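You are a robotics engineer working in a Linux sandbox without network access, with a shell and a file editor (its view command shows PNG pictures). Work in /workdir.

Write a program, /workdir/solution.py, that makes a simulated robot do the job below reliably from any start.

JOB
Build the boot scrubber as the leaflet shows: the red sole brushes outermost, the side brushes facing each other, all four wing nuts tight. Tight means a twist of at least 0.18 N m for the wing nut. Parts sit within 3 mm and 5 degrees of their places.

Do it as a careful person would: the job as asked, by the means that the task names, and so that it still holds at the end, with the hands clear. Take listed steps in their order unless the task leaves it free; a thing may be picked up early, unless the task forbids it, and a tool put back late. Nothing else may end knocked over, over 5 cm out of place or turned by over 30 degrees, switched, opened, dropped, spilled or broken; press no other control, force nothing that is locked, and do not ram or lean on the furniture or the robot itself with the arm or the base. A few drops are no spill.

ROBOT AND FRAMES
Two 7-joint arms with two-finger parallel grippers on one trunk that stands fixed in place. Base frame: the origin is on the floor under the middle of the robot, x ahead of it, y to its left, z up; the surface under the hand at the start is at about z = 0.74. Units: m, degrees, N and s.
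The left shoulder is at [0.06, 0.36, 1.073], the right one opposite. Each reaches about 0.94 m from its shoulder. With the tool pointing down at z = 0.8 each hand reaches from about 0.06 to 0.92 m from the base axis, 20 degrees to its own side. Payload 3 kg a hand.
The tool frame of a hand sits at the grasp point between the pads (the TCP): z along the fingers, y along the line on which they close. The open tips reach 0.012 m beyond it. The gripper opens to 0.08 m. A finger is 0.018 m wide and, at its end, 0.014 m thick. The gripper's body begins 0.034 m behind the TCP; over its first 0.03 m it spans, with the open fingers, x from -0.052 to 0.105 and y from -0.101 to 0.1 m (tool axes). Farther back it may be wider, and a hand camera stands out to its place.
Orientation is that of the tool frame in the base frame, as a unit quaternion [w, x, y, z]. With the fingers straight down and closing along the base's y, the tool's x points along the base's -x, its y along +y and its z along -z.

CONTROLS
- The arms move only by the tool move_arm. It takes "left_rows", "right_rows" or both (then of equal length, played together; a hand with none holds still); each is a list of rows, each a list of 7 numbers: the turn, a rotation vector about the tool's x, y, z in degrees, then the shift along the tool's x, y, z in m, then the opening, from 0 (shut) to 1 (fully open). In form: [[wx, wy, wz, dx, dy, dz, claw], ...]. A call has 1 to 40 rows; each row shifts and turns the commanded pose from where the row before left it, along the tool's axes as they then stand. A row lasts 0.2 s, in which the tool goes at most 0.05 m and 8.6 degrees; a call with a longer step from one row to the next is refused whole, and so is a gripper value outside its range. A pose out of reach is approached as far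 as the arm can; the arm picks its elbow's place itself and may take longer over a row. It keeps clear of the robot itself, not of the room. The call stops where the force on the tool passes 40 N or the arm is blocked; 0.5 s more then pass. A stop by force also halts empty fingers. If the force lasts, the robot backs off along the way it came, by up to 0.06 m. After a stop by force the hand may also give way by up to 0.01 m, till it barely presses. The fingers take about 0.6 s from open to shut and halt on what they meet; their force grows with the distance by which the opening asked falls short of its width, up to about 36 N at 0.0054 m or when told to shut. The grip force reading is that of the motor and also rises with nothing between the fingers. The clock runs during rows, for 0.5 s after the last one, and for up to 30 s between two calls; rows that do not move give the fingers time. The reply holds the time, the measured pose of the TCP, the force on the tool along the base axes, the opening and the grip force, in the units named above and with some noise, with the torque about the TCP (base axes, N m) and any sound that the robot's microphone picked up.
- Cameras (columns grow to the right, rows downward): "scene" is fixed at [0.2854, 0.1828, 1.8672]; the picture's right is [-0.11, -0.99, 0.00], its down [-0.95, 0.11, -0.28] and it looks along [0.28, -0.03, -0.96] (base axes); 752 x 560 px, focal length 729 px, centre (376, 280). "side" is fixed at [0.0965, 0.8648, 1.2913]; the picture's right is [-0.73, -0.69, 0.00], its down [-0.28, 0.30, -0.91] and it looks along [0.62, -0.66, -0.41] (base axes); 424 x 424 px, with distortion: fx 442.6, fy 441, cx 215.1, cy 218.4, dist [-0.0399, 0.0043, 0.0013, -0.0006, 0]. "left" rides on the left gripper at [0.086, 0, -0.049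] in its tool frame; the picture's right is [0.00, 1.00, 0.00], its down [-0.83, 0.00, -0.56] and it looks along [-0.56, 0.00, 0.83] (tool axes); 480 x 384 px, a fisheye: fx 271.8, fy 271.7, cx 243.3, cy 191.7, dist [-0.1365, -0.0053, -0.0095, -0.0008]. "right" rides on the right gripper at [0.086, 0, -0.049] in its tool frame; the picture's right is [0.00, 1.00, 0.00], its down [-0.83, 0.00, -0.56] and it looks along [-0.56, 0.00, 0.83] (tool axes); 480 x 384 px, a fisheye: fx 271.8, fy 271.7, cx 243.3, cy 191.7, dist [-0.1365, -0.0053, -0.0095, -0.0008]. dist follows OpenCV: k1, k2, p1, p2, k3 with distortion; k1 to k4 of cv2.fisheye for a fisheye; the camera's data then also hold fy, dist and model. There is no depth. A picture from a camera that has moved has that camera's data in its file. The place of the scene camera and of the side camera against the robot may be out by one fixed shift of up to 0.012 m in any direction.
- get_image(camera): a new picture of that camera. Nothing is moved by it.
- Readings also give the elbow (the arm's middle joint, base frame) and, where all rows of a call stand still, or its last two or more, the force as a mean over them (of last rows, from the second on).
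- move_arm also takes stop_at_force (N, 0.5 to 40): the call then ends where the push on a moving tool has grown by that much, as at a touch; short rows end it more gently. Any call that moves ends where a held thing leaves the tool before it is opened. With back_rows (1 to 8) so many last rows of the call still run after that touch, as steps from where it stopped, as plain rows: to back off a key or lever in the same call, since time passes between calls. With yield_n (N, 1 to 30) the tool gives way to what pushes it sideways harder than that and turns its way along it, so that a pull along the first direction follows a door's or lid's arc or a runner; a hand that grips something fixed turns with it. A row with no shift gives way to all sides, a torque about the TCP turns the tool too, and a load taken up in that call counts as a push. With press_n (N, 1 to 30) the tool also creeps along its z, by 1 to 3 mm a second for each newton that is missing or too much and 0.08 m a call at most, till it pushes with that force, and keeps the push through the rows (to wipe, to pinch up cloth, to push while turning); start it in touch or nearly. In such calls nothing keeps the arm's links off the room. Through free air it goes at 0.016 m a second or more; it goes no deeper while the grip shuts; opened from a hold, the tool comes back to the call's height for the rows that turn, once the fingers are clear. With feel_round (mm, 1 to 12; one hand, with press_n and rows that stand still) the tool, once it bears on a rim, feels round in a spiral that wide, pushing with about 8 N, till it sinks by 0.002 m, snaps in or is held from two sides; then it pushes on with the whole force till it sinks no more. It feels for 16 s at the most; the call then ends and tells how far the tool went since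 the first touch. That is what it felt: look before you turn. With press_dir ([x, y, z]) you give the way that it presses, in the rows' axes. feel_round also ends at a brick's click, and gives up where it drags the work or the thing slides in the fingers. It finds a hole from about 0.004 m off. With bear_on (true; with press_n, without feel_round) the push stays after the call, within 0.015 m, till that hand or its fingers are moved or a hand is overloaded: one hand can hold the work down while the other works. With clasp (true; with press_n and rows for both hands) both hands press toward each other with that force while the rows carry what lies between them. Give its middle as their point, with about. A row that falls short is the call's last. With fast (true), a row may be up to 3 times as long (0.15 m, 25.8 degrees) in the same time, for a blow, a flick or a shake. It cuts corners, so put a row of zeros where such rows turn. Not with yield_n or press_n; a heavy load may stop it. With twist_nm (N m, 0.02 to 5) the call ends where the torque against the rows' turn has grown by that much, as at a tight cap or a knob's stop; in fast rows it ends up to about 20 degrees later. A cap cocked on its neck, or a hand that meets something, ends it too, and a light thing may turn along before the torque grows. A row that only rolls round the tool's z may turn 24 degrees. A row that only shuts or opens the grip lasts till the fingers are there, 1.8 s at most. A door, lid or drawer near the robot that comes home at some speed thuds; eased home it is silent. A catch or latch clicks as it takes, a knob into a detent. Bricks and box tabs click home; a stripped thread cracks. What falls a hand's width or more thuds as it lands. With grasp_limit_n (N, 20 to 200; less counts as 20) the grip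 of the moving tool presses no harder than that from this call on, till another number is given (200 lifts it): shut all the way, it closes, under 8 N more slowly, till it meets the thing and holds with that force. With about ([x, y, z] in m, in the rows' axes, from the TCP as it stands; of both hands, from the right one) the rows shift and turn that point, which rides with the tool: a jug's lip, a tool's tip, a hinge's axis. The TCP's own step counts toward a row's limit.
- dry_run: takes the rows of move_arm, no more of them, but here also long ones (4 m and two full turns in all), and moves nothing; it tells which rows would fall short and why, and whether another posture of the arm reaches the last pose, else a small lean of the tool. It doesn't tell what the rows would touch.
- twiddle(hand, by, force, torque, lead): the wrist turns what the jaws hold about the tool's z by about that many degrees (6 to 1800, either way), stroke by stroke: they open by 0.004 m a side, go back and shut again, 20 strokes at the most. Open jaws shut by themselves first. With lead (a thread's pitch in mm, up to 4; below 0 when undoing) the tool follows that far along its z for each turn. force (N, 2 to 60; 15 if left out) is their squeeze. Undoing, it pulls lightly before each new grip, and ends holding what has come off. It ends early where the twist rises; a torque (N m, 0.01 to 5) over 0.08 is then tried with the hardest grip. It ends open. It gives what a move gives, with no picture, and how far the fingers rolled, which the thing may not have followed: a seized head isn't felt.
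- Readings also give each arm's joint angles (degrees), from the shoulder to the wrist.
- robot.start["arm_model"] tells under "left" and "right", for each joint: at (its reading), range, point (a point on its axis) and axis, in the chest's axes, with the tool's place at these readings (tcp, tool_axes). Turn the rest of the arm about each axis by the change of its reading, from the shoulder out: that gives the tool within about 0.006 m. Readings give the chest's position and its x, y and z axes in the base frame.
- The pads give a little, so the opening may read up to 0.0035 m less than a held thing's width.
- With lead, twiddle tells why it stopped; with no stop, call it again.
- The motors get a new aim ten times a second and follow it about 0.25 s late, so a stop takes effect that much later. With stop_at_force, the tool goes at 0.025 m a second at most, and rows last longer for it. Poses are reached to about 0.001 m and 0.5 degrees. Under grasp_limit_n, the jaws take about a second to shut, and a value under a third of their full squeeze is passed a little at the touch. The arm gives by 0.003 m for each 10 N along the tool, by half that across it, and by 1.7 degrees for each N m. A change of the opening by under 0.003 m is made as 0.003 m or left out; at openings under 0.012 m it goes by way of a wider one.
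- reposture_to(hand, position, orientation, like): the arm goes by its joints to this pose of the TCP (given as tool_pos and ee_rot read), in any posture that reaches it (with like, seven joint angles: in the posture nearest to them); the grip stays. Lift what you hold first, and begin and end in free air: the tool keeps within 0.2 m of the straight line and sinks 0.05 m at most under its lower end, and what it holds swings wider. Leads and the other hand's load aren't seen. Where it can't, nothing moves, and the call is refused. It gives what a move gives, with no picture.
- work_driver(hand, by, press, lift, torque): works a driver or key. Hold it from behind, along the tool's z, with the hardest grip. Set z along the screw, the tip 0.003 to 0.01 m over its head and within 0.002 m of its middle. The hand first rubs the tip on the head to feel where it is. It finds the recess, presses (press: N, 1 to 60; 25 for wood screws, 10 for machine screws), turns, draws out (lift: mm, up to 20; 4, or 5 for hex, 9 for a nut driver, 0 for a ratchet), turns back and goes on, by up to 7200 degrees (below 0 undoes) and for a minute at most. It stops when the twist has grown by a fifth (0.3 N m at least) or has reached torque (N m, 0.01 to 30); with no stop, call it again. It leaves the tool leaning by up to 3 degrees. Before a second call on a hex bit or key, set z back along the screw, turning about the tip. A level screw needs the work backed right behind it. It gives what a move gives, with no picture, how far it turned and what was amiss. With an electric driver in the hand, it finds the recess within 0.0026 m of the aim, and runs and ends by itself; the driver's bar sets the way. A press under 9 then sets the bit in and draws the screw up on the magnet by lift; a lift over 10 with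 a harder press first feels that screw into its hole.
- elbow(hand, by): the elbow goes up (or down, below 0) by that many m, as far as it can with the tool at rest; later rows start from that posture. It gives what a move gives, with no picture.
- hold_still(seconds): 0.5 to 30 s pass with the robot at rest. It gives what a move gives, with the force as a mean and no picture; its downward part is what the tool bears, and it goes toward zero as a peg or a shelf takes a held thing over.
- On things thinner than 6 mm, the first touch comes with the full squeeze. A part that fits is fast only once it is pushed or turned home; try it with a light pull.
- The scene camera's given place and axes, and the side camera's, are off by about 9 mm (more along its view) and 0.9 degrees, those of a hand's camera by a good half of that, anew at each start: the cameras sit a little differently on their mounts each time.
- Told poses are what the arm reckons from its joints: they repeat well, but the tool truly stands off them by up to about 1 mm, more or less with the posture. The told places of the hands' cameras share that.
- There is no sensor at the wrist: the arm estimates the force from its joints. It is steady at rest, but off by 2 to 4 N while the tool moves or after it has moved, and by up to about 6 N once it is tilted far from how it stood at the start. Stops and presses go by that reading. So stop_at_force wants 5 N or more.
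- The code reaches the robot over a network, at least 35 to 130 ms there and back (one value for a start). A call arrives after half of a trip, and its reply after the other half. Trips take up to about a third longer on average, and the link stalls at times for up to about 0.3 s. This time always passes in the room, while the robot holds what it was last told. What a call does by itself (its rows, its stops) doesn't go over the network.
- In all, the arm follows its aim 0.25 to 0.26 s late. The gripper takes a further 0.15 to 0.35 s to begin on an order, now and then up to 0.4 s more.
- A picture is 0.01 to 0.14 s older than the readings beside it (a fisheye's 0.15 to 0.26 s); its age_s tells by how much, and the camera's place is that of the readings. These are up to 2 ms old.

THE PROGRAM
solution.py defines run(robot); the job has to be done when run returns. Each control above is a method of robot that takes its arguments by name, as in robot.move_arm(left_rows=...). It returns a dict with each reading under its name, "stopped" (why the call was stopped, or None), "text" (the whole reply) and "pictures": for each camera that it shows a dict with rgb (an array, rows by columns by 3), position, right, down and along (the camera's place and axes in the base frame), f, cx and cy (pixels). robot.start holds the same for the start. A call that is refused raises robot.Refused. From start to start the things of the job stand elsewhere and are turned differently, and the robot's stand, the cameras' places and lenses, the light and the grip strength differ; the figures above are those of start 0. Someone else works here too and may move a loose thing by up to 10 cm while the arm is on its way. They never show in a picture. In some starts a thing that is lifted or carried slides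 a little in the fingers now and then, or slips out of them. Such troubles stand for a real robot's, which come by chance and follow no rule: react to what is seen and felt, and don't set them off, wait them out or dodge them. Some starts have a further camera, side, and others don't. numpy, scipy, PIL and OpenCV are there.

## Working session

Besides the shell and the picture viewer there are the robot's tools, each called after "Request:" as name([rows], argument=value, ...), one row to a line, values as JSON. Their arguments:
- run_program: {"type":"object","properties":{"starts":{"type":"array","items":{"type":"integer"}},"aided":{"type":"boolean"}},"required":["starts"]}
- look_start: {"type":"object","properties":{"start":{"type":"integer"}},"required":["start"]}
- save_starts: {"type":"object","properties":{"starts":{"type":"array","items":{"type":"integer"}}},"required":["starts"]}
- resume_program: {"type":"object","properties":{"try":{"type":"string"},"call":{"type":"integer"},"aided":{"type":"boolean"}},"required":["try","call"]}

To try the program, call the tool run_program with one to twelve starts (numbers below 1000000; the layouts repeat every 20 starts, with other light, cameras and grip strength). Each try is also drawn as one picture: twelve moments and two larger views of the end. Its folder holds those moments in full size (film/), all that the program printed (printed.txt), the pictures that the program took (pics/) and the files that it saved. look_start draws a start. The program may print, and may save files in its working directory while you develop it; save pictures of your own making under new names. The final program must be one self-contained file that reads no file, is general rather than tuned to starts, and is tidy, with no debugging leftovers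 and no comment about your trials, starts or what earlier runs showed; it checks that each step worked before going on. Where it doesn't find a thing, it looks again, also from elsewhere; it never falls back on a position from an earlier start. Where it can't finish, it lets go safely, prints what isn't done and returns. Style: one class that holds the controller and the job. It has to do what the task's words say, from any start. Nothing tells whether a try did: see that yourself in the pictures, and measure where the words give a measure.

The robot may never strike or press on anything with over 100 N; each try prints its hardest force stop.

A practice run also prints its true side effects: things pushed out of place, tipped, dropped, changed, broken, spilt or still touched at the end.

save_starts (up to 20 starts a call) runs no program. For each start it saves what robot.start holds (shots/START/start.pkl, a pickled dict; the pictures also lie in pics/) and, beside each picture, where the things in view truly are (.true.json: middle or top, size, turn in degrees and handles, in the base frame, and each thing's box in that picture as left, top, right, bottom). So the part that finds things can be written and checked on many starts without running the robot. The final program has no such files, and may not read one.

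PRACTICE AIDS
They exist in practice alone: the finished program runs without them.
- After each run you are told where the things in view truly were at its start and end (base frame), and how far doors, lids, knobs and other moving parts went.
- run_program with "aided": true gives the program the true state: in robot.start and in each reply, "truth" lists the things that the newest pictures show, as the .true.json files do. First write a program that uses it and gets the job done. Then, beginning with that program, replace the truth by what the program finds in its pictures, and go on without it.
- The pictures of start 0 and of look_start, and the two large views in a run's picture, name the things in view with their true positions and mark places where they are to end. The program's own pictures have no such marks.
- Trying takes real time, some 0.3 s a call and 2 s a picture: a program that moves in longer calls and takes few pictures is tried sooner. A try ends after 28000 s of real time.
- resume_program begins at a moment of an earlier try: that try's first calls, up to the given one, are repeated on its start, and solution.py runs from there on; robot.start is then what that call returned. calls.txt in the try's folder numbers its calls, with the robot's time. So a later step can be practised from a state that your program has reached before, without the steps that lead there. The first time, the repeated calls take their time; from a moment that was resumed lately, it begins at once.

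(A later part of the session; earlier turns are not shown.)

```bash
cd /workdir; cat src/c_vision.py src/d_find.py
```

```text
# ---------------------------------------------------------------- pictures

EDGE_CONTRAST = 0.05


def project(view, points):
    """Pixels of points in the camera's frame."""
    radius = np.hypot(points[..., 0], points[..., 1]) + 1e-12
    theta = np.arctan2(radius, points[..., 2])
    t2, k = np.minimum(theta, 1.15) ** 2, view.dist
    scale = theta * (1 + t2 * (k[0] + t2 * (k[1] + t2 * (k[2] + t2 * k[3])))) / radius
    return points[..., :2] * scale[..., None] * view.focal + view.centre


def in_picture(view, pixels, border=3):
    height, width = view.rgb.shape[:2]
    return ((np.linalg.norm(pixels - view.centre, axis=-1) < LENS_RADIUS - border) & (pixels[..., 1] > border)
            & (pixels[..., 1] < height - 1 - border) & (pixels[..., 0] > border) & (pixels[..., 0] < width - 1 - border))


def sample(image, pixels):
    """The image's values at an array of pixels with two leading dimensions."""
    pixels = pixels.astype(np.float32)
    return cv2.remap(image, pixels[..., 0], pixels[..., 1], cv2.INTER_LINEAR, borderMode=cv2.BORDER_REPLICATE)


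def make_view(picture, mount, width):
    """A hand camera's picture with the tool's pose, the camera's true pose and the image's gradients."""
    axes = Rotation.from_matrix(np.column_stack([picture[k] for k in ("right", "down", "along")])).as_matrix()
    tool = pose(picture["position"], axes) @ inverse(NOMINAL_MOUNT)
    view = Record(rgb=picture["rgb"], tool=tool, camera=tool @ mount, width=width, held=[], dist=np.float32(picture["dist"]),
                  focal=np.float32([picture["f"], picture["fy"]]), centre=np.float32([picture["cx"], picture["cy"]]))
    smooth = cv2.GaussianBlur(view.rgb.astype(np.float32), (0, 0), 0.7)
    level = cv2.GaussianBlur(smooth.mean(2), (0, 0), 3)[..., None] + 25
    view.gradient = [cv2.Scharr(smooth, -1, dx, 1 - dx, scale=1 / 32) / level for dx in (1, 0)]
    return view


def unhidden(view, points, blockers=()):
    """Which points of the base frame lie in the picture, clear of the hand and of the blockers."""
    seen = in_picture(view, project(view, apply(inverse(view.camera), points)))
    for solids, where in [(gripper_solids(round(view.width, 3)), view.tool), *blockers]:
        into = inverse(where)
        seen[seen] = ~hidden_by(solids, apply(into, view.camera[:3, 3]), apply(into, points[seen]), 0.8 * MM)
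    return seen


def visible_edges(view, model, placed, blockers=()):
    """The points and tangents, in the camera's frame, of those edges of a placed model that a view shows."""
    local = inverse(view.camera) @ placed
    eye = inverse(local)[:3, 3]
    sight = unit(eye - model.points)
    f1, f2 = ((sight * normals).sum(1) for normals in model.faces)
    index = np.flatnonzero(np.where(model.rounded, f1 * f2 < 0, np.maximum(f1, f2) > 0.08))
    index = index[unhidden(view, apply(placed, model.points[index]), blockers)]
    index = index[~hidden_by(model.solids, eye, model.points[index], -0.05 * MM)]
    return apply(local, model.points[index]), model.tangents[index] @ local[:3, :3].T


def pixels_and_normals(view, points, tangents):
    pixels = project(view, points)
    along = project(view, points + 0.1 * MM * tangents) - pixels
    return pixels, unit(along[:, ::-1] * [1, -1])


def edge_strength(view, pixels, normals):
    """The contrast across an edge at pixels (points by places by 2), less half of that along it."""
    gx, gy = (sample(g, pixels) for g in view.gradient)
    nx, ny = normals[:, 0, None, None], normals[:, 1, None, None]
    across = np.linalg.norm(gx * nx + gy * ny, axis=-1)
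    return np.maximum(across - 0.5 * np.linalg.norm(gx * ny - gy * nx, axis=-1), 0)


def match_edges(view, points, tangents, reach):
    """For each edge point: the offset to the image's edge (pixels), its weight, and its slope with the point."""
    pixels, normals = pixels_and_normals(view, points, tangents)
    offsets = np.arange(-2 * reach - 1, 2 * reach + 1.1, 0.5)
    strength = edge_strength(view, pixels[:, None] + offsets[:, None] * normals[:, None], normals)
    before, here, after = strength[:, :-2], strength[:, 1:-1], strength[:, 2:]
    merit = here / (here + EDGE_CONTRAST) * np.exp(-0.5 * (offsets[1:-1] / reach) ** 2) * (here > before) * (here >= after)
    best = (np.arange(len(points)), merit.argmax(1))
    fine = 0.25 * (after[best] - before[best]) / np.maximum(2 * here[best] - before[best] - after[best], 1e-9)
    weight = here[best] ** 2 / (here[best] ** 2 + EDGE_CONTRAST ** 2) * (merit[best] > 0)
    slope = np.column_stack([((project(view, points + 1e-5 * axis) - pixels) * normals).sum(1) / 1e-5 for axis in np.eye(3)])
    return offsets[1:-1][best[1]] + np.clip(fine, -0.25, 0.25), weight, slope


def edge_equations(view, points, tangents, reach, pivot):
    """Rows of offset, weight, slopes with a step of the thing about the pivot, and slopes with one of the camera."""
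    if len(points) == 0:
        return np.zeros((0, 14))
    offset, weight, slope = match_edges(view, points, tangents, reach)
    outside = slope @ view.camera[:3, :3].T
    return np.column_stack([offset, weight, outside, np.cross(apply(view.camera, points) - pivot, outside),
                            -slope, np.cross(slope, points)])


def solve_robustly(jacobian, offset, weight, stiffness, strain, scale):
    """The step that explains the offsets, held back by springs that are already strained."""
    step = np.zeros(jacobian.shape[1])
    for width in (3 * scale, 1.5 * scale, scale, scale):
        w = weight / (1 + ((offset - jacobian @ step) / width) ** 2) ** 2
        normal = jacobian.T @ (jacobian * w[:, None]) + stiffness
        step = np.linalg.solve(normal, jacobian.T @ (w * offset) - stiffness @ strain)
    return step


def springs(shifts, turns, frame=np.eye(4)):
    """The stiffness that lets a pose give by so many mm and degrees along and about the axes of a frame."""
    axes = np.kron(np.eye(2), frame[:3, :3])
    return axes * np.concatenate([np.multiply(shifts, MM), np.radians(turns)]) ** -2.0 @ axes.T


def stepped(placed, step, pivot):
    return pose(pivot) @ nudge(step) @ pose(-pivot) @ placed


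def refine(views, model, placed, stiffness, reaches=(3, 2, 1), blockers=()):
    """The pose near the given one at which the model's edges lie on those in the views."""
    strain = np.zeros(6)
    for reach in reaches:
        pivot = apply(placed, model.middle)
        rows = np.vstack([edge_equations(view, *visible_edges(view, model, placed, blockers), reach, pivot) for view in views])
        step = solve_robustly(rows[:, 2:8], rows[:, 0], rows[:, 1], stiffness, strain, max(0.6, reach / 2.5))
        placed, strain = stepped(placed, step, pivot), strain + step
    return placed


def slid(views, model, placed, way, span, blockers=()):
    """The pose shifted along a way, by up to the span, to where the model's edges meet the most contrast."""
    shifts, merit = np.linspace(-span, span, 41)[:, None] * way, np.zeros(41)
    for view in views:
        points, tangents = visible_edges(view, model, placed, blockers)
        if len(points):
            pixels = project(view, points[:, None] + shifts @ view.camera[:3, :3])
            strength = edge_strength(view, pixels, pixels_and_normals(view, points, tangents)[1])
            merit += (strength / (strength + EDGE_CONTRAST)).sum(0)
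    return pose(shifts[merit.argmax()] * merit.any()) @ placed


def mount_from_fingers(view):
    """A first guess at the camera's true place, from where its picture shows the open fingers."""
    points, tangents = finger_lines(5)
    points, tangents = apply(inverse(NOMINAL_MOUNT), points), tangents @ NOMINAL_MOUNT[:3, :3]
    across = np.arange(-12, 12.1, 0.8)
    shifts = np.array(list(product(across, across, np.arange(-24, 24.1, 1.5)))) * MM
    normals = pixels_and_normals(view, points, tangents)[1]
    merit = np.concatenate([np.sqrt(edge_strength(view, project(view, points[:, None] - part), normals)).mean(0)
                            for part in np.array_split(shifts, 8)])
    return NOMINAL_MOUNT @ pose(shifts[merit.argmax()])


def calibrate(views, fingers, mount, base):
    """The camera's mount and the base's pose that fit both the views of the base and the view of the fingers."""
    stiffness = np.diag(np.concatenate([np.diag(springs((20, 20, 0.5), (0.05, 0.05, 10))), np.diag(springs([5] * 3, [0.5] * 3))]))
    strain = np.zeros(12)
    for reach in (6, 4, 3, 2, 1.5, 1, 1):
        rows = []
        for view in views:
            view.camera = view.tool @ mount
            rows.append(edge_equations(view, *visible_edges(view, SHAPES["base"], base), reach, base[:3, 3]))
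        points, tangents = finger_lines()
        own = edge_equations(fingers, apply(inverse(mount), points), tangents @ mount[:3, :3], min(reach, 2), base[:3, 3])
        rows = np.vstack([*rows, own * np.repeat([1, 3, 0, 1], [1, 1, 6, 6])])
        step = solve_robustly(rows[:, 2:], rows[:, 0], rows[:, 1], stiffness, strain, max(0.6, reach / 2.5))
        base, mount, strain = stepped(base, step[:6], base[:3, 3]), mount @ nudge(step[6:]), strain + step
    return mount, base


# ---------------------------------------------------------------- finding things by their colours

# Middle and spread of red against green, blue against green and brightness, as logarithms relative to the table's wood.
COLOURS = {
    "wood": (0.0, 0.005, -0.1, 0.04, 0.035, 0.35), "mat": (-0.02, 0.14, -0.5, 0.04, 0.045, 0.3),
    "tan": (-0.01, -0.09, 0.0, 0.04, 0.045, 0.35), "green": (-0.66, 0.14, -0.5, 0.14, 0.08, 0.45),
    "brown": (0.07, 0.02, -1.1, 0.06, 0.1, 0.35), "yellow": (-0.01, -1.2, -0.3, 0.09, 0.35, 0.45),
    "red": (0.85, 0.27, -0.6, 0.18, 0.1, 0.4), "black": (0.0, 0.45, -1.8, 0.3, 0.15, 0.35),
    "pale": (-0.18, 0.2, -0.35, 0.06, 0.08, 0.35), "grey": (-0.25, 0.31, 0.15, 0.05, 0.06, 0.35),
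    "steel": (-0.23, 0.33, -0.35, 0.06, 0.07, 0.4), "dark": (-0.21, 0.42, -1.1, 0.1, 0.1, 0.33),
    "paper": (-0.22, 0.22, 0.4, 0.05, 0.07, 0.3),
}
CHANNEL = {name: index for index, name in enumerate(COLOURS)}
GROUNDS = ("wood", "mat", "tan", "green")
NEUTRALS = ("black", "pale", "grey", "steel", "dark", "paper", "shade")


def log_colours(rgb):
    red, green, blue = np.log(cv2.GaussianBlur(rgb.astype(np.float32), (0, 0), 0.8) + 6).transpose(2, 0, 1)
    return np.dstack([red - green, blue - green, (red + green + blue) / 3])


def wood_colour(rgb):
    colours = log_colours(rgb).reshape(-1, 3)[::7]
    colours = colours[(np.abs(colours[:, 0] - 0.28) < 0.18) & (np.abs(colours[:, 1] + 0.42) < 0.2)]
    return np.median(colours[colours[:, 2] > np.median(colours[:, 2])], axis=0)


def classify(rgb, wood):
    """For each material, how surely each pixel shows it rather than what things lie on, from 0 to 255."""
    red, blue, light = (log_colours(rgb) - wood).transpose(2, 0, 1).astype(np.float32)
    features = (red, blue - 0.12 * light, light)
    fits = np.array([1 / (1 + sum(((f - middle) / spread) ** 2 for f, middle, spread in zip(features, row, row[3:])) / 8)
                     for row in COLOURS.values()]) ** 2
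    fits = fits * fits * fits
    ground = sum(fits[CHANNEL[name]] for name in GROUNDS)
    totals = np.array([ground if name in GROUNDS else ground + fits[CHANNEL[name]] for name in COLOURS])
    return (255 * fits / (totals + 0.01)).astype(np.uint8)


def covered(view, blockers, margin):
    """The mask of those pixels of a view in which lists of solids, each with its pose, would show."""
    height, width = view.rgb.shape[:2]
    flat = (np.dstack(np.meshgrid(np.arange(1.5, width, 4), np.arange(1.5, height, 4))).reshape(-1, 2) - view.centre) / view.focal
    angles = np.linspace(0, 1.3, 60)
    radii = (project(view, np.column_stack([np.sin(angles), 0 * angles, np.cos(angles)]))[:, 0] - view.centre[0]) / view.focal[0]
    angles = np.interp(np.linalg.norm(flat, axis=1), radii, angles)[:, None]
    rays = np.hstack([unit(flat) * np.sin(angles), np.cos(angles)])
    mask = np.zeros(len(rays), bool)
    for solids, where in blockers:
        camera = inverse(where) @ view.camera
        mask |= hidden_by(solids, camera[:3, 3], apply(camera, rays), margin)
    return cv2.resize(mask.reshape(height // 4, -1).astype(np.uint8) * 255, (width, height)) > 127


def read_colours(view, wood):
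    height, width = view.rgb.shape[:2]
    view.colours = classify(view.rgb, wood)
    view.clear = in_picture(view, np.dstack(np.meshgrid(np.arange(width), np.arange(height))))
    view.clear &= ~covered(view, [(gripper_solids(round(view.width, 3)), view.tool), *view.held], 2 * MM)


def without(view, things, materials):
    """The view with the colours taken out that known things would lend to these materials."""
    alike = set(materials) | (set(NEUTRALS) if set(materials) & set(NEUTRALS) else set())
    solids = [([body for body in thing.model.obstacles if body.material in alike], thing.pose) for thing in things]
    return Record(**{**vars(view), "colours": view.colours * ~covered(view, solids, 1.5 * MM)})


def colours_at(view, points, channels):
    """How surely the view shows points of its frame in those materials, and whether it shows them at all."""
    height, width = view.clear.shape
    pixels = (project(view, points) + 0.5).astype(np.int32)
    index = np.clip(pixels[..., 1], 0, height - 1) * width + np.clip(pixels[..., 0], 0, width - 1)
    return view.colours.take(index + channels * (height * width)) / np.float32(255), view.clear.take(index)


def colour_plan(views, points, material):
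    """How surely points are of a material, by the views that see them from nearest and from most nearly above."""
    total, weight = 0, 1e-3
    for view in views:
        rays = points - view.camera[:3, 3]
        value, seen = colours_at(view, rays @ view.camera[:3, :3], CHANNEL[material])
        share = seen * (rays[..., 2] ** 2 / (rays ** 2).sum(-1)) ** 4
        total, weight = total + share * value, weight + share
    return total / weight


def likeness(views, model, poses):
    """For each pose, how well the views show the model's materials on its faces and not around them, from 0 to 1."""
    if len(poses) > 1000:
        return np.concatenate([likeness(views, model, part) for part in np.array_split(poses, len(poses) // 1000 + 1)])
    points, normals = model.patches[:, :3], (model.patches[:, 6:9], model.patches[:, 9:12])
    around = (normals[0] != normals[1]).any(1)
    channels = np.array([CHANNEL[name] for name in model.materials], np.int32)
    groups = np.column_stack([around] + [(channels == c) & ~around for c in np.unique(channels)]).astype(np.float32)
    total = weight = 0
    for view in views:
        local = (inverse(view.camera) @ poses).astype(np.float32)
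        eye = -(local[:, :3, 3, None] * local[:, :3, :3]).sum(1)
        span = np.linalg.norm(eye - model.middle, axis=1, keepdims=True).astype(np.float32)
        f1, f2 = (eye @ n.T - (points * n).sum(1) for n in normals)
        value, seen = colours_at(view, apply(local, points), channels)
        share = np.where(around, f1 * f2 < 0, np.maximum(f1, 0) / span) * seen / span ** 3
        total, weight = total + (share * value) @ groups, weight + share @ groups
    faces = total[:, 1:] / (weight[:, 1:] + 0.05 * weight[:, 1:].sum(1, keepdims=True) + 20)
    return faces.prod(1) ** (1 / faces.shape[1]) * (1 - total[:, 0] / (weight[:, 0] + 1))


def edge_support(views, model, placed, blockers=()):
    """The share of the model's edges that the views show where they should be."""
    rows = np.vstack([edge_equations(view, *visible_edges(view, model, placed, blockers), 1, placed[:3, 3]) for view in views])
    share = np.linalg.norm(rows[:, 2:5], axis=1) ** 2
    return float(share @ (rows[:, 1] * np.exp(-0.5 * rows[:, 0] ** 2)) / (share.sum() + 1e7))
```

```bash
cd /workdir; cat src/e_map.py src/k_motion.py
```

```text
# ---------------------------------------------------------------- the table seen from above, one cell to a millimetre

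MAP_CORNER, MAP_SIZE = np.float32([0.15, -0.8]), (1000, 1600)


def cells(points):
    """The map's indices under points."""
    return tuple(np.clip(((points[..., k] - MAP_CORNER[k]) / MM + 0.5).astype(np.int32), 0, MAP_SIZE[k] - 1) for k in (0, 1))


def map_points(heights, step):
    """The points on a height map at every so many cells."""
    x, y = np.meshgrid(*(MAP_CORNER[k] + np.arange(0, MAP_SIZE[k], step, dtype=np.float32) * MM for k in (0, 1)), indexing="ij")
    return np.dstack([x, y, heights[::step, ::step]])


def height_map(things, ground=TABLE):
    heights = np.full(MAP_SIZE, ground, np.float32)
    for thing in things:
        for body in thing.model.obstacles:
            rows, columns = cells(apply(thing.pose, body.corners))
            x, y = (MAP_CORNER[k] + np.arange(c.min(), c.max() + 1) * MM for k, c in enumerate((rows, columns)))
            normals = body.normals @ thing.pose[:3, :3].T
            top, bottom = np.inf, -np.inf
            for (a, b, c), d in zip(normals, body.offsets - normals @ thing.pose[:3, 3]):
                level = -(a * x[:, None] + b * y + d) / (c if abs(c) > 1e-9 else 1e-9)
                top, bottom = (np.minimum(top, level), bottom) if c >= -1e-9 else (top, np.maximum(bottom, level))
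            patch = heights[rows.min():rows.max() + 1, columns.min():columns.max() + 1]
            np.maximum(patch, np.where(top > bottom, top, 0), out=patch)
    return heights


def widened(image, radius):
    return cv2.dilate(image, cv2.getStructuringElement(cv2.MORPH_ELLIPSE, (2 * radius + 1,) * 2))


def largest_patch(mask):
    _, labels, stats, _ = cv2.connectedComponentsWithStats(mask.astype(np.uint8))
    return (labels == 1 + stats[1:, cv2.CC_STAT_AREA].argmax()) if len(stats) > 1 else mask


def full_size(image):
    return cv2.resize(image.astype(np.float32), MAP_SIZE[::-1])


def table_top(views):
    """Which cells lie over the table, away from its rim."""
    wood = sum(colour_plan(views, map_points(height_map([]), 4), name) for name in GROUNDS) > 0.7
    wood = largest_patch(cv2.morphologyEx(wood.astype(np.uint8), cv2.MORPH_OPEN, np.ones((4, 4))))
    top = cv2.fillConvexPoly(np.zeros(wood.shape, np.uint8), cv2.convexHull(cv2.findNonZero(wood.astype(np.uint8))), 1)
    return full_size(cv2.erode(top, np.ones((17, 17)))) > 0.5


def cloth_heights(views, things, table):
    """The table's height with a heap where the cloth lies."""
    views = [without(view, things, ["yellow"]) for view in views]
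    cloth = (colour_plan(views, map_points(height_map([]) + 0.015, 4), "yellow") > 0.5) & table[::4, ::4]
    cloth = largest_patch(cv2.morphologyEx(cloth.astype(np.uint8), cv2.MORPH_CLOSE, np.ones((7, 7))))
    depth = cv2.distanceTransform(cloth.astype(np.uint8), cv2.DIST_L2, 3) * 4 * MM
    return full_size(TABLE + np.minimum(3 * depth, np.minimum(0.02 + depth, 0.06)))


# ---------------------------------------------------------------- searching for poses

def best_views(views, point, count=3):
    def worth(view):
        ray = point - view.camera[:3, 3]
        around = point + 0.03 * np.array([X, -X, Y, -Y, 0 * Z])
        return colours_at(view, apply(inverse(view.camera), around), 0)[1].mean() * ray[2] ** 2 / (ray @ ray) ** 2
    return sorted(views, key=worth, reverse=True)[:count]


def upright_axis(placed):
    """That one of the pose's six axis directions which points most nearly up."""
    axes = np.vstack([placed[:3, :3].T, -placed[:3, :3].T])
    return axes[axes[:, 2].argmax()]


def tipped(model, placed, up):
    """The pose turned about the thing's middle till its most upright axis points this way."""
    now = upright_axis(placed)
    return stepped(placed, [0, 0, 0, *unit(np.cross(now, up)) * np.radians(angle_between(now, up))], apply(placed, model.middle))


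def lowest(model, placed):
    return apply(placed, model.corners)[:, 2].min()


def judged(views, kind, placed, blockers=(), credit=1.0):
    """A thing at a pose, with a merit from 0 to 1 for how well the views bear it out."""
    model = SHAPES[kind]
    colour, edges = likeness(views, model, placed[None])[0], edge_support(views, model, placed, blockers)
    return Record(kind=kind, model=model, pose=placed, merit=credit * float(np.sqrt(colour * edges)), colour=colour, edges=edges)


def fit_level(views, kind, placed, blockers=(), span=12 * MM):
    """The thing fitted to the views without a change of its height or tilt."""
    model = SHAPES[kind]
    for way in placed[:3, :3].T:
        if abs(way[2]) < 0.7:
            placed = slid(views, model, placed, unit(way * [1, 1, 0]), min(span, np.ptp(apply(placed, model.corners) @ way) / 8), blockers)
    reaches = (8, 5, 3, 2, 1) if len(model.rests) == 1 else (3, 2, 1, 1)
    return judged(views, kind, refine(views, model, placed, springs((6, 6, 0.01), (0.01, 0.01, 10)), reaches, blockers), blockers)


def fit(views, kind, placed, heights, blockers=()):
    """The best fit near a pose: lying level on what is under it, or else leaning."""
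    model = SHAPES[kind]
    level = tipped(model, placed, Z)
    if len(model.rests) == 1:
        return max((fit_level(views, kind, level @ turn(Z, yaw), blockers, span) for yaw, span in ((0, 0), (0, 0.015), (90, 0.025))), key=merit_of)
    floors = np.unique(heights[cells(apply(level, model.patches[:, :3]))].round(4))
    fits = [fit_level(views, kind, shift(z=floor - lowest(model, level)) @ level, blockers) for floor in {floors[0], floors[-1]}]
    if model.size.max() > 0.05:
        along = placed[:3, 0]
        placed = slid(views, model, tipped(model, placed, unit(Z - along[2] * along)), along, 12 * MM, blockers)
        stiffness = springs((4, 4, 3), (0.01, 3, 10), turn(Z, heading(along)))
    else:
        stiffness = springs((4, 4, 3), (10, 10, 10))
    placed = refine(views, model, placed, stiffness, (3, 2, 1, 1), blockers)
    rise = min(floors - lowest(model, placed), key=abs)
    if abs(rise) < 4 * MM or lowest(model, placed) < floors[0]:
        placed = refine(views, model, shift(z=rise) @ placed, stiffness + springs((99, 99, 0.01), (99, 99, 99)), (2, 1), blockers)
    best = max(*fits, judged(views, kind, placed, blockers, 0.95 if len(floors) > 1 else 0.88), key=merit_of)
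    return max(best, judged(views, kind, best.pose @ turn(Z, 180), blockers), key=merit_of) if kind == SIDE else best


def solids_of(things):
    return [(thing.model.solids, thing.pose) for thing in things]


def merit_of(thing):
    return thing.merit


def locate(views, kinds, spots, heights, blockers=()):
    """The best fit of a thing of one of these kinds that lies in any attitude with its middle over one of the spots.

    For each attitude and half of the compass, a swarm of poses closes in on the colours; weak swarms drop out.
    """
    random, swarms = np.random.default_rng(0), []
    for kind in kinds:
        model = SHAPES[kind]
        for rest, yaw in product(model.rests, (0, np.pi)):
            centred = rest @ pose(-model.middle)
            half = apply(centred, model.corners).max(0)
            steps = np.zeros((150, 6))
            steps[:, :3] = spots[random.integers(len(spots), size=150)] - Z * lowest(model, centred)
            steps[:, 5] = yaw + random.uniform(-np.pi / 2, np.pi / 2, 150)
            spread = np.array([half[0] / 4, half[1] / 3, 3 * MM, 0.08, min(0.08, 3 * MM / half[0]), 0.5 * half[:2].min() / half[:2].max()])
            spread[2:5] *= len(model.rests) > 1
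            swarms.append(Record(kind=kind, frames=nudge(steps), centred=centred, spread=spread))
    for scale, keep, share in ((1, 8, 0.2), (1, 6, 0.4), (0.7, 5, 0.5), (0.6, 4, 0.6), (0.4, 3, 0.65), (0.3, 2, 0.7), (0.2, 2, 0.75), (0, 1, 0.8)):
        for swarm in swarms:
            merits = likeness(views, SHAPES[swarm.kind], swarm.frames @ swarm.centred)
            best = swarm.frames[np.argsort(-merits)[:keep]]
            tries = best[random.integers(keep, size=60)] @ nudge(random.normal(size=(60, 6)) * swarm.spread * scale)
            swarm.frames, swarm.merit = np.vstack([best, tries]), merits.max()
        swarms = [swarm for swarm in swarms if swarm.merit >= share * max(map(merit_of, swarms))]
    swarms = sorted(swarms, key=merit_of)[-4:]
    return max((fit(views, swarm.kind, swarm.frames[0] @ swarm.centred, heights, blockers) for swarm in swarms), key=merit_of)


def search(views, kinds, known, region, wanted, least=0.4):
    """Up to so many things of these kinds, which look alike, that the views show in a region besides the known ones."""
    model, found = SHAPES[kinds[0]], []
    materials = {name for kind in kinds for name in SHAPES[kind].materials}
    heights = height_map(known)
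    points, region = map_points(heights, 4), region[::4, ::4].copy()
    views, blockers = [without(view, known, materials) for view in views], []
    if "mat" in materials:
        blockers = solids_of(known)
        for view in views:
            view.clear = view.clear & ~covered(view, blockers, 3 * MM)
    size = np.median(model.size) / (4 * MM)
    for _ in range(wanted + 8):
        plan = np.zeros(region.shape, np.float32)
        plan[region] = np.max([colour_plan(views, points[region] + 0.7 * min(model.size) * Z, name) for name in materials], axis=0)
        strength = cv2.GaussianBlur(plan, (0, 0), size / 3)
        if strength.max() < 0.15 or len(found) == wanted:
            break
        peak = points[np.unravel_index(strength.argmax(), strength.shape)]
        near = np.linalg.norm(points[..., :2] - peak[:2], axis=-1) < 0.55 * model.size.max()
        spots = points[near & (strength > 0.6 * strength.max())]
        thing = locate(best_views(views, peak, 3 if len(model.rests) > 1 else 5), kinds, spots, heights, blockers)
        if thing.merit > least and region[tuple(c // 4 for c in cells(apply(thing.pose, thing.model.middle)))]:
            found.append(thing)
            views = [without(view, [thing], materials) for view in views]
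        else:
            region &= ~(near & (strength > 0.4 * strength.max()))
    return found


class Scrubber:
    """The controller of both arms and the job that they do."""

    def __init__(self, robot):
        self.robot = robot
        self.reading = robot.start
        self.bias = {hand: np.zeros(3) for hand in HANDS}
        self.aim = {hand: self.tool(hand) for hand in HANDS}
        self.claw = {hand: 1.0 for hand in HANDS}
        self.mount = {hand: NOMINAL_MOUNT for hand in HANDS}
        chest = pose(robot.start["chest position"], np.transpose(robot.start["chest axes"]))
        self.shoulder = {hand: apply(chest, np.array(robot.start["arm_model"][hand]["point"][0])) for hand in HANDS}
        self.init_job()

    # ------------------------------------------------------------ moving

    def tool(self, hand):
        """The measured pose of the tool, in the same reckoning as its camera's pictures."""
        w, x, y, z = self.reading[hand + "_ee_rot"]
        return pose(self.reading[hand + "_tool_pos"] + self.bias[hand], Rotation.from_quat([x, y, z, w]).as_matrix())

    def width(self, hand):
        return self.reading[hand + "_width"]

    def azimuth(self, hand, point):
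        return heading(point - self.shoulder[hand])

    def yaw_and_lean(self, hand, tool):
        """The tool's yaw, wound as the wrist can take it, and its lean from straight down."""
        attitude = tool[:3, :3] @ DOWN[:3, :3].T
        _, _, z, w = Rotation.from_matrix(attitude).as_quat()
        middle = self.azimuth(hand, tool[:3, 3]) + WRIST_MIDDLE[hand]
        yaw = middle + (np.degrees(2 * np.arctan2(z, w)) - middle + 180) % 360 - 180
        return yaw, Rotation.from_matrix(turn(Z, -yaw)[:3, :3] @ attitude).as_rotvec()

    def spare_reach(self, hand, tool):
        """How much further the arm could stretch (m) and the wrist could wind (degrees) at this pose."""
        flange = tool[:3, 3] - WRIST_BACK * tool[:3, 2] - self.shoulder[hand]
        along = flange @ tool[:3, 2]
        across = np.linalg.norm(flange - along * tool[:3, 2]) - WRIST_ASIDE
        wound = self.yaw_and_lean(hand, tool)[0] - self.azimuth(hand, tool[:3, 3]) - WRIST_MIDDLE[hand]
        return ARM_LENGTH - np.hypot(along, across), WRIST_RANGE - abs(wound)

    def poses_between(self, hand, start, goal, step=0.045, swing=8.0):
        (yaw0, lean0), (yaw1, lean1) = self.yaw_and_lean(hand, start), self.yaw_and_lean(hand, goal)
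        turned = abs(yaw1 - yaw0) + np.degrees(np.linalg.norm(lean1 - lean0))
        count = int(max(distance(start, goal) / step, turned / swing)) + 1
        return [pose(start[:3, 3] + t * (goal[:3, 3] - start[:3, 3])) @ turn(Z, yaw0 + t * (yaw1 - yaw0))
                @ nudge([0, 0, 0, *(lean0 + t * (lean1 - lean0))]) @ DOWN for t in np.arange(1, count + 1) / count]

    def rows_through(self, hand, goals, step=0.045, swing=8.0):
        poses = [self.aim[hand]]
        for goal in goals:
            poses += self.poses_between(hand, poses[-1], goal, step, swing)
        return [[*rotation_vector(a, b), *(inverse(a) @ b)[:3, 3], self.claw[hand]] for a, b in zip(poses, poses[1:])]

    def play(self, hand, rows, **options):
        """Runs rows; tells whether they all ran. Otherwise the aim is taken up where the tool stands."""
        for first in range(0, len(rows), 40):
            part = np.array(rows[first:first + 40], float)
            self.reading = self.robot.move_arm(**{hand + "_rows": part.tolist()}, **options)
            for row in part:
                self.aim[hand] = self.aim[hand] @ nudge([*row[3:6], *np.radians(row[:3])])
            halted = self.reading["stopped"] or any("out of reach" in key for key in self.reading)
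            if halted or "press_n" in options:
                self.aim[hand] = self.tool(hand)
            if halted:
                return False
        return True

    def rest(self, hand, count=2):
        return [[0] * 6 + [self.claw[hand]]] * count

    def move(self, hand, *goals, step=0.045, rest=0, **options):
        return self.play(hand, self.rows_through(hand, goals, step) + self.rest(hand, rest), **options)

    def settle(self, hand, goal, tolerance=0.25 * MM, tries=4):
        """Takes out what the arm is still off from a goal that it has just moved to."""
        for _ in range(tries):
            self.aim[hand] = self.tool(hand)
            if distance(self.aim[hand], goal) < tolerance and angle(self.aim[hand], goal) < 0.15:
                break
            self.move(hand, goal, rest=1)
        self.aim[hand] = self.tool(hand)

    def set_claw(self, hand, width, **options):
        self.claw[hand] = float(np.clip(width / OPENING, 0, 1))
        self.play(hand, self.rest(hand, 1), **options)

    def can_move(self, hand, *goals):
        rows = np.array(self.rows_through(hand, goals, step=0.2, swing=40), float)
        return "in reach" in self.robot.dry_run(**{hand + "_rows": rows.tolist()})["text"]

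    def look(self, hand):
        """A new view from a hand that stands still."""
        view = make_view(self.robot.get_image(camera=hand)["pictures"][hand], self.mount[hand], self.width(hand))
        bias = view.tool[:3, 3] - self.reading[hand + "_tool_pos"]
        self.aim[hand] = pose(bias - self.bias[hand]) @ self.aim[hand]
        self.bias[hand], view.hand = bias, hand
        return view

    def viewpoint(self, hand, target, back, yaw, pitch=0.0, below=0.0):
        """A tool pose in reach that shows the target from that far, so many degrees below the picture's middle."""
        while True:
            attitude = turn(Z, yaw) @ turn(Y, pitch) @ DOWN
            camera = attitude @ NOMINAL_MOUNT @ turn(X, -below)
            tool = pose(target - back * camera[:3, 2] - camera[:3, 3]) @ attitude
            spare = self.spare_reach(hand, tool)[0]
            if spare > 0.015 or pitch <= -5:
                break
            pitch -= 5
        while self.spare_reach(hand, tool)[0] < 0.015:
            tool = pose(0.005 * unit((self.shoulder[hand] - tool[:3, 3]) * [1, 1, 0])) @ tool
        return tool
```

```bash
cd /workdir; cat tools/dev.py tools/rec.py tools/find20.py; cat /tmp/run2.sh
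```

```text
import pickle, sys, glob, time
_src=''.join(open(f).read() for f in sorted(glob.glob('/workdir/src/[a-z]_*.py')))
exec(compile(_src,'solution_all','exec'))
np.set_printoptions(precision=2,suppress=True,linewidth=200)
def load(r): return pickle.load(open(f'/workdir/runs/{r}/log.pkl','rb'))
def mkview(d,mount=NOMINAL_MOUNT):
    v=make_view(d,mount,d['read'][d['cam']+'_width']); v.tag=d['tag']; v.hand=d['cam']; v.truth=d['truth']; return v
def overlay(view,items,zoom=3,crop=None,gain=1.3,match=None):
    im=cv2.resize(np.clip(view.rgb*gain,0,255).astype(np.uint8),None,fx=zoom,fy=zoom,interpolation=cv2.INTER_CUBIC)[:,:,::-1].copy()
    allp=[]
    for m,T in items:
        px=project(view,visible_edges(view,m,T)[0]); allp.append(px)
        for p in px: cv2.circle(im,tuple(int(round(v*16)) for v in (p+.5)*zoom-.5),12,(255,0,255),-1,cv2.LINE_AA,4)
    if crop:
        allp=np.vstack(allp); c=(allp.min(0)+allp.max(0))/2 if len(allp) else view.centre
        im=cv2.getRectSubPix(im,crop,tuple(float(round(x)) for x in c*zoom))
    return im
def grid(ims,n):
    ims=list(ims)
    while len(ims)%n: ims.append(np.zeros_like(ims[0]))
    return np.vstack([np.hstack(ims[i:i+n]) for i in range(0,len(ims),n)])
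def load(r):
    f=open(glob.glob(f'/workdir/runs/{r}/log.pkl')[0],'rb'); x=pickle.load(f)
    if isinstance(x,list): return x
    out=[]; load.start=x['start']
    while True:
        try: out.append(pickle.load(f))
        except Exception: return out
def run_of(i): return ('007' if i<10 else '008')+f'_start{i}'
def truth_of(i): return pickle.load(open(f'/workdir/runs/{run_of(i)}/truth.pkl','rb'))

KIND={'scrubber base':('base',0,(0,0,55)),'soft sole brush':('yellow sole brush',0,(0,0,16)),'stiff sole brush':('red sole brush',0,(0,0,16)),'clamp bar':('clamp bar',90,(0,0,5)),'side brush':('side brush',-90,(0,14,18)),'spacer':('spacer',0,(0,0,11)),'wing nut':('wing nut',0,(0,0,9.5))}
def truth_pose(t,tilt=None):
    f,dy,c=KIND[t['name']]
    return pose(t['centre'])@turn(Z,t['yaw'])@(tilt if tilt is not None else turn(X,t['tilt']))@turn(Z,dy)@shift(*(-np.array(c)*MM))
def show(T): return f"{T[:3,3]*1000} rv {Rotation.from_matrix(T[:3,:3]).as_rotvec(degrees=True)}"
CAL=pickle.load(open('/workdir/v/cal2.pkl','rb'))[1]
def views_of(i,tags=('survey',),nominal=False):
    return [mkview(d,NOMINAL_MOUNT if nominal else CAL[(i,d['cam'])][0]) for d in load(run_of(i)) if tags is None or d['tag'] in tags]
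def cviews(i,tags=('survey',),nominal=False):
    W={}
    for d in load(run_of(i)):
        if d['tag']=='survey': W.setdefault(d['cam'],[]).append(wood_colour(d['rgb']))
    V=views_of(i,tags,nominal)
    for v in V: read_colours(v,np.median(W[v.hand],0))
    return V
def classpic(v):
    cols=dict(wood=(60,100,140),mat=(40,50,70),tan=(255,0,255),green=(0,160,0),brown=(0,60,255),yellow=(0,255,255),red=(0,0,160),black=(160,0,0),pale=(150,255,150),grey=(255,255,255),steel=(255,255,0),dark=(255,100,0),paper=(200,200,255))
    c=v.colours.astype(np.float32)/255; k=c.argmax(0)
    return (np.array([cols[n] for n in COLOURS])[k]*c.max(0)[...,None]*(.4+.6*v.clear[...,None])).astype(np.uint8)
def drawmap(V,things,z=.752,cell=.002,box=(1.0,.3,.62,-.62),labels=True):
    xs=np.arange(box[0],box[1],-cell); ys=np.arange(box[2],box[3],-cell)
    P=np.stack([*np.meshgrid(xs,ys,indexing='ij'),np.full((len(xs),len(ys)),z)],-1); acc=0;W=0
    for v in V:
        px=project(v,apply(inverse(v.camera),P.reshape(-1,3))).reshape(len(xs),-1,2); ok=sample(v.clear.astype(np.float32),px)>.99
        r=P-v.camera[:3,3]; w=ok*(np.abs(r[...,2])/np.linalg.norm(r,axis=-1))**40+1e-30
        acc=acc+sample(v.rgb,px)*w[...,None]; W=W+w
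    im=(acc/W[...,None]).astype(np.uint8)[:,:,::-1].copy()
    f=lambda p:np.column_stack([(box[2]-p[:,1])/cell,(box[0]-p[:,0])/cell]).round().astype(np.int32)
    for t in things:
        for b in t.model.solids: cv2.polylines(im,[cv2.convexHull(f(apply(t.pose,b.corners)))],True,(255,0,255) if t.kind!=NUT else (255,255,0),1)
        if labels: cv2.putText(im,'%.0f'%(100*t.merit),tuple(int(x) for x in f(t.pose[None,:3,3])[0]+[8,-6]),0,.4,(255,255,255))
    return im
def compare(i,things):
    out=[]
    for t in truth_of(i):
        k=KIND[t['name']][0]; c=[x for x in things if x.kind==k]
        C=np.array(t['centre']); cen=np.array(KIND[t['name']][2])*MM
        if not c: out.append((k,None,None)); continue
        x=min(c,key=lambda x:np.linalg.norm(apply(x.pose,cen)-C)); e=(apply(x.pose,cen)-C)/MM
        tl=angle_between(x.pose[:3,2],Z); dt=min(abs(tl-t['tilt']),abs(180-tl-t['tilt']) if k in(BAR,SPACER,SIDE) else 999)
        out.append((k,e,dt))
    return out
"""development wrapper: records pictures and calls, sends prints to out.txt"""
import pickle, sys, time, traceback, numpy as np
class Rec:
    def __init__(s,robot):
        s.r=robot; s.start=robot.start; s.Refused=robot.Refused; s.last=robot.start; s.n=0; s.np=0; s.tag=''; s.t0=time.time()
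        s.f=open('log.pkl','wb'); s.calls=open('calls2.txt','w',buffering=1); s.truth=robot.start.get('truth')
        pickle.dump(dict(start={k:v for k,v in robot.start.items() if k!='pictures'}),s.f)
    def __getattr__(s,name):
        def f(**k):
            r=getattr(s.r,name)(**k); s.n+=1
            if name=='get_image':
                c=k['camera']; d=dict(r['pictures'][c]); s.truth=r.get('truth')
                d.update(cam=c,tag=s.tag,truth=s.truth,call=s.n,read={a:b for a,b in s.last.items() if a not in('pictures','truth','text','arm_model')})
                pickle.dump(d,s.f); s.f.flush(); print(s.n,'pic',c,'#%d'%s.np,s.tag,file=s.calls); s.np+=1
            elif name=='dry_run': print(s.n,name,r['text'][:150],file=s.calls)
            else:
                s.last=r; h=k.get('hand') or ('left' if 'left_rows' in k else 'right')
                extra={a:b for a,b in r.items() if a not in s.start and a!='truth' and 'allow' not in a and 'mean' not in a}
                print(s.n,r['clock'],name,h[0],len(k.get(h+'_rows',[])),{a:b for a,b in k.items() if 'rows' not in a or a=='back_rows'} or '',r[h+'_tool_pos'],'w',r[h+'_width'],r[h+'_grasp_force'],'F',r[h+'_contact_force'],'T',r[h+'_ft_torque'],(r['stopped'] or '')[:90],extra or '',file=s.calls)
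            return r
        return f
def main(fn,robot):
    out=sys.stdout; sys.stdout=open('out.txt','w',buffering=1); r=Rec(robot)
    try: fn(r)
    except Exception: traceback.print_exc(file=sys.stdout); print('CRASH',traceback.format_exc()[-200:],file=out)
    print('real %.0f s, cpu %.0f s, calls %d, pics %d'%(time.time()-r.t0,time.process_time(),r.n,r.np)); sys.stdout=out
import sys; sys.path.insert(0,'/workdir/tools')
from dev import *
cv2.setNumThreads(1)
ims=[]; R={}
for i in map(int,sys.argv[2:]):
    V=cviews(i); t0=time.process_time(); table=table_top(V); K=[]
    for kinds,n in (([BASE],1),([LEAFLET],1),([RED],2),([YELLOW],2),([BAR],2),([SIDE],2),([WIDE_MAT,SQUARE_MAT],2),([SPACER,NUT],8)):
        K+=search(V,kinds,K,table,n,.3 if n<8 else .36)
        if WIDE_MAT in kinds:
            H=height_map(K[-2:]); K[2:-2]=[fit(best_views(V,t.pose[:3,3]),t.kind,t.pose,H) for t in K[2:-2]]
    print(i,"%.1fs"%(time.process_time()-t0),len(K)," ".join("%s%.0f/%.0f"%(t.kind[:2],100*t.colour,100*t.edges) for t in K if t.merit<.47),end="")
    print('    ',[(k[:6],None if e is None else e.round(0).tolist(),None if e is None else round(d)) for k,e,d in compare(i,K) if e is None or np.linalg.norm(e)>3 or d>9],flush=True)
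    im=drawmap(V,K); cv2.putText(im,str(i),(5,25),0,.9,(255,255,0),2); ims.append(im)
    pickle.dump([(t.kind,t.pose,t.merit) for t in K],open(f'v/found{i}.pkl','wb'))
cv2.imwrite(f'v/{sys.argv[1]}.png',grid(ims,3))
export OMP_NUM_THREADS=1 OPENBLAS_NUM_THREADS=1; cd /workdir; python $1 a 0 1 2 3 4 5 6 7 8 > /tmp/o1 2>&1 & python $1 b 9 10 11 12 13 14 15 16 17 18 19 > /tmp/o2 2>&1; wait; cat /tmp/o1 /tmp/o2
```

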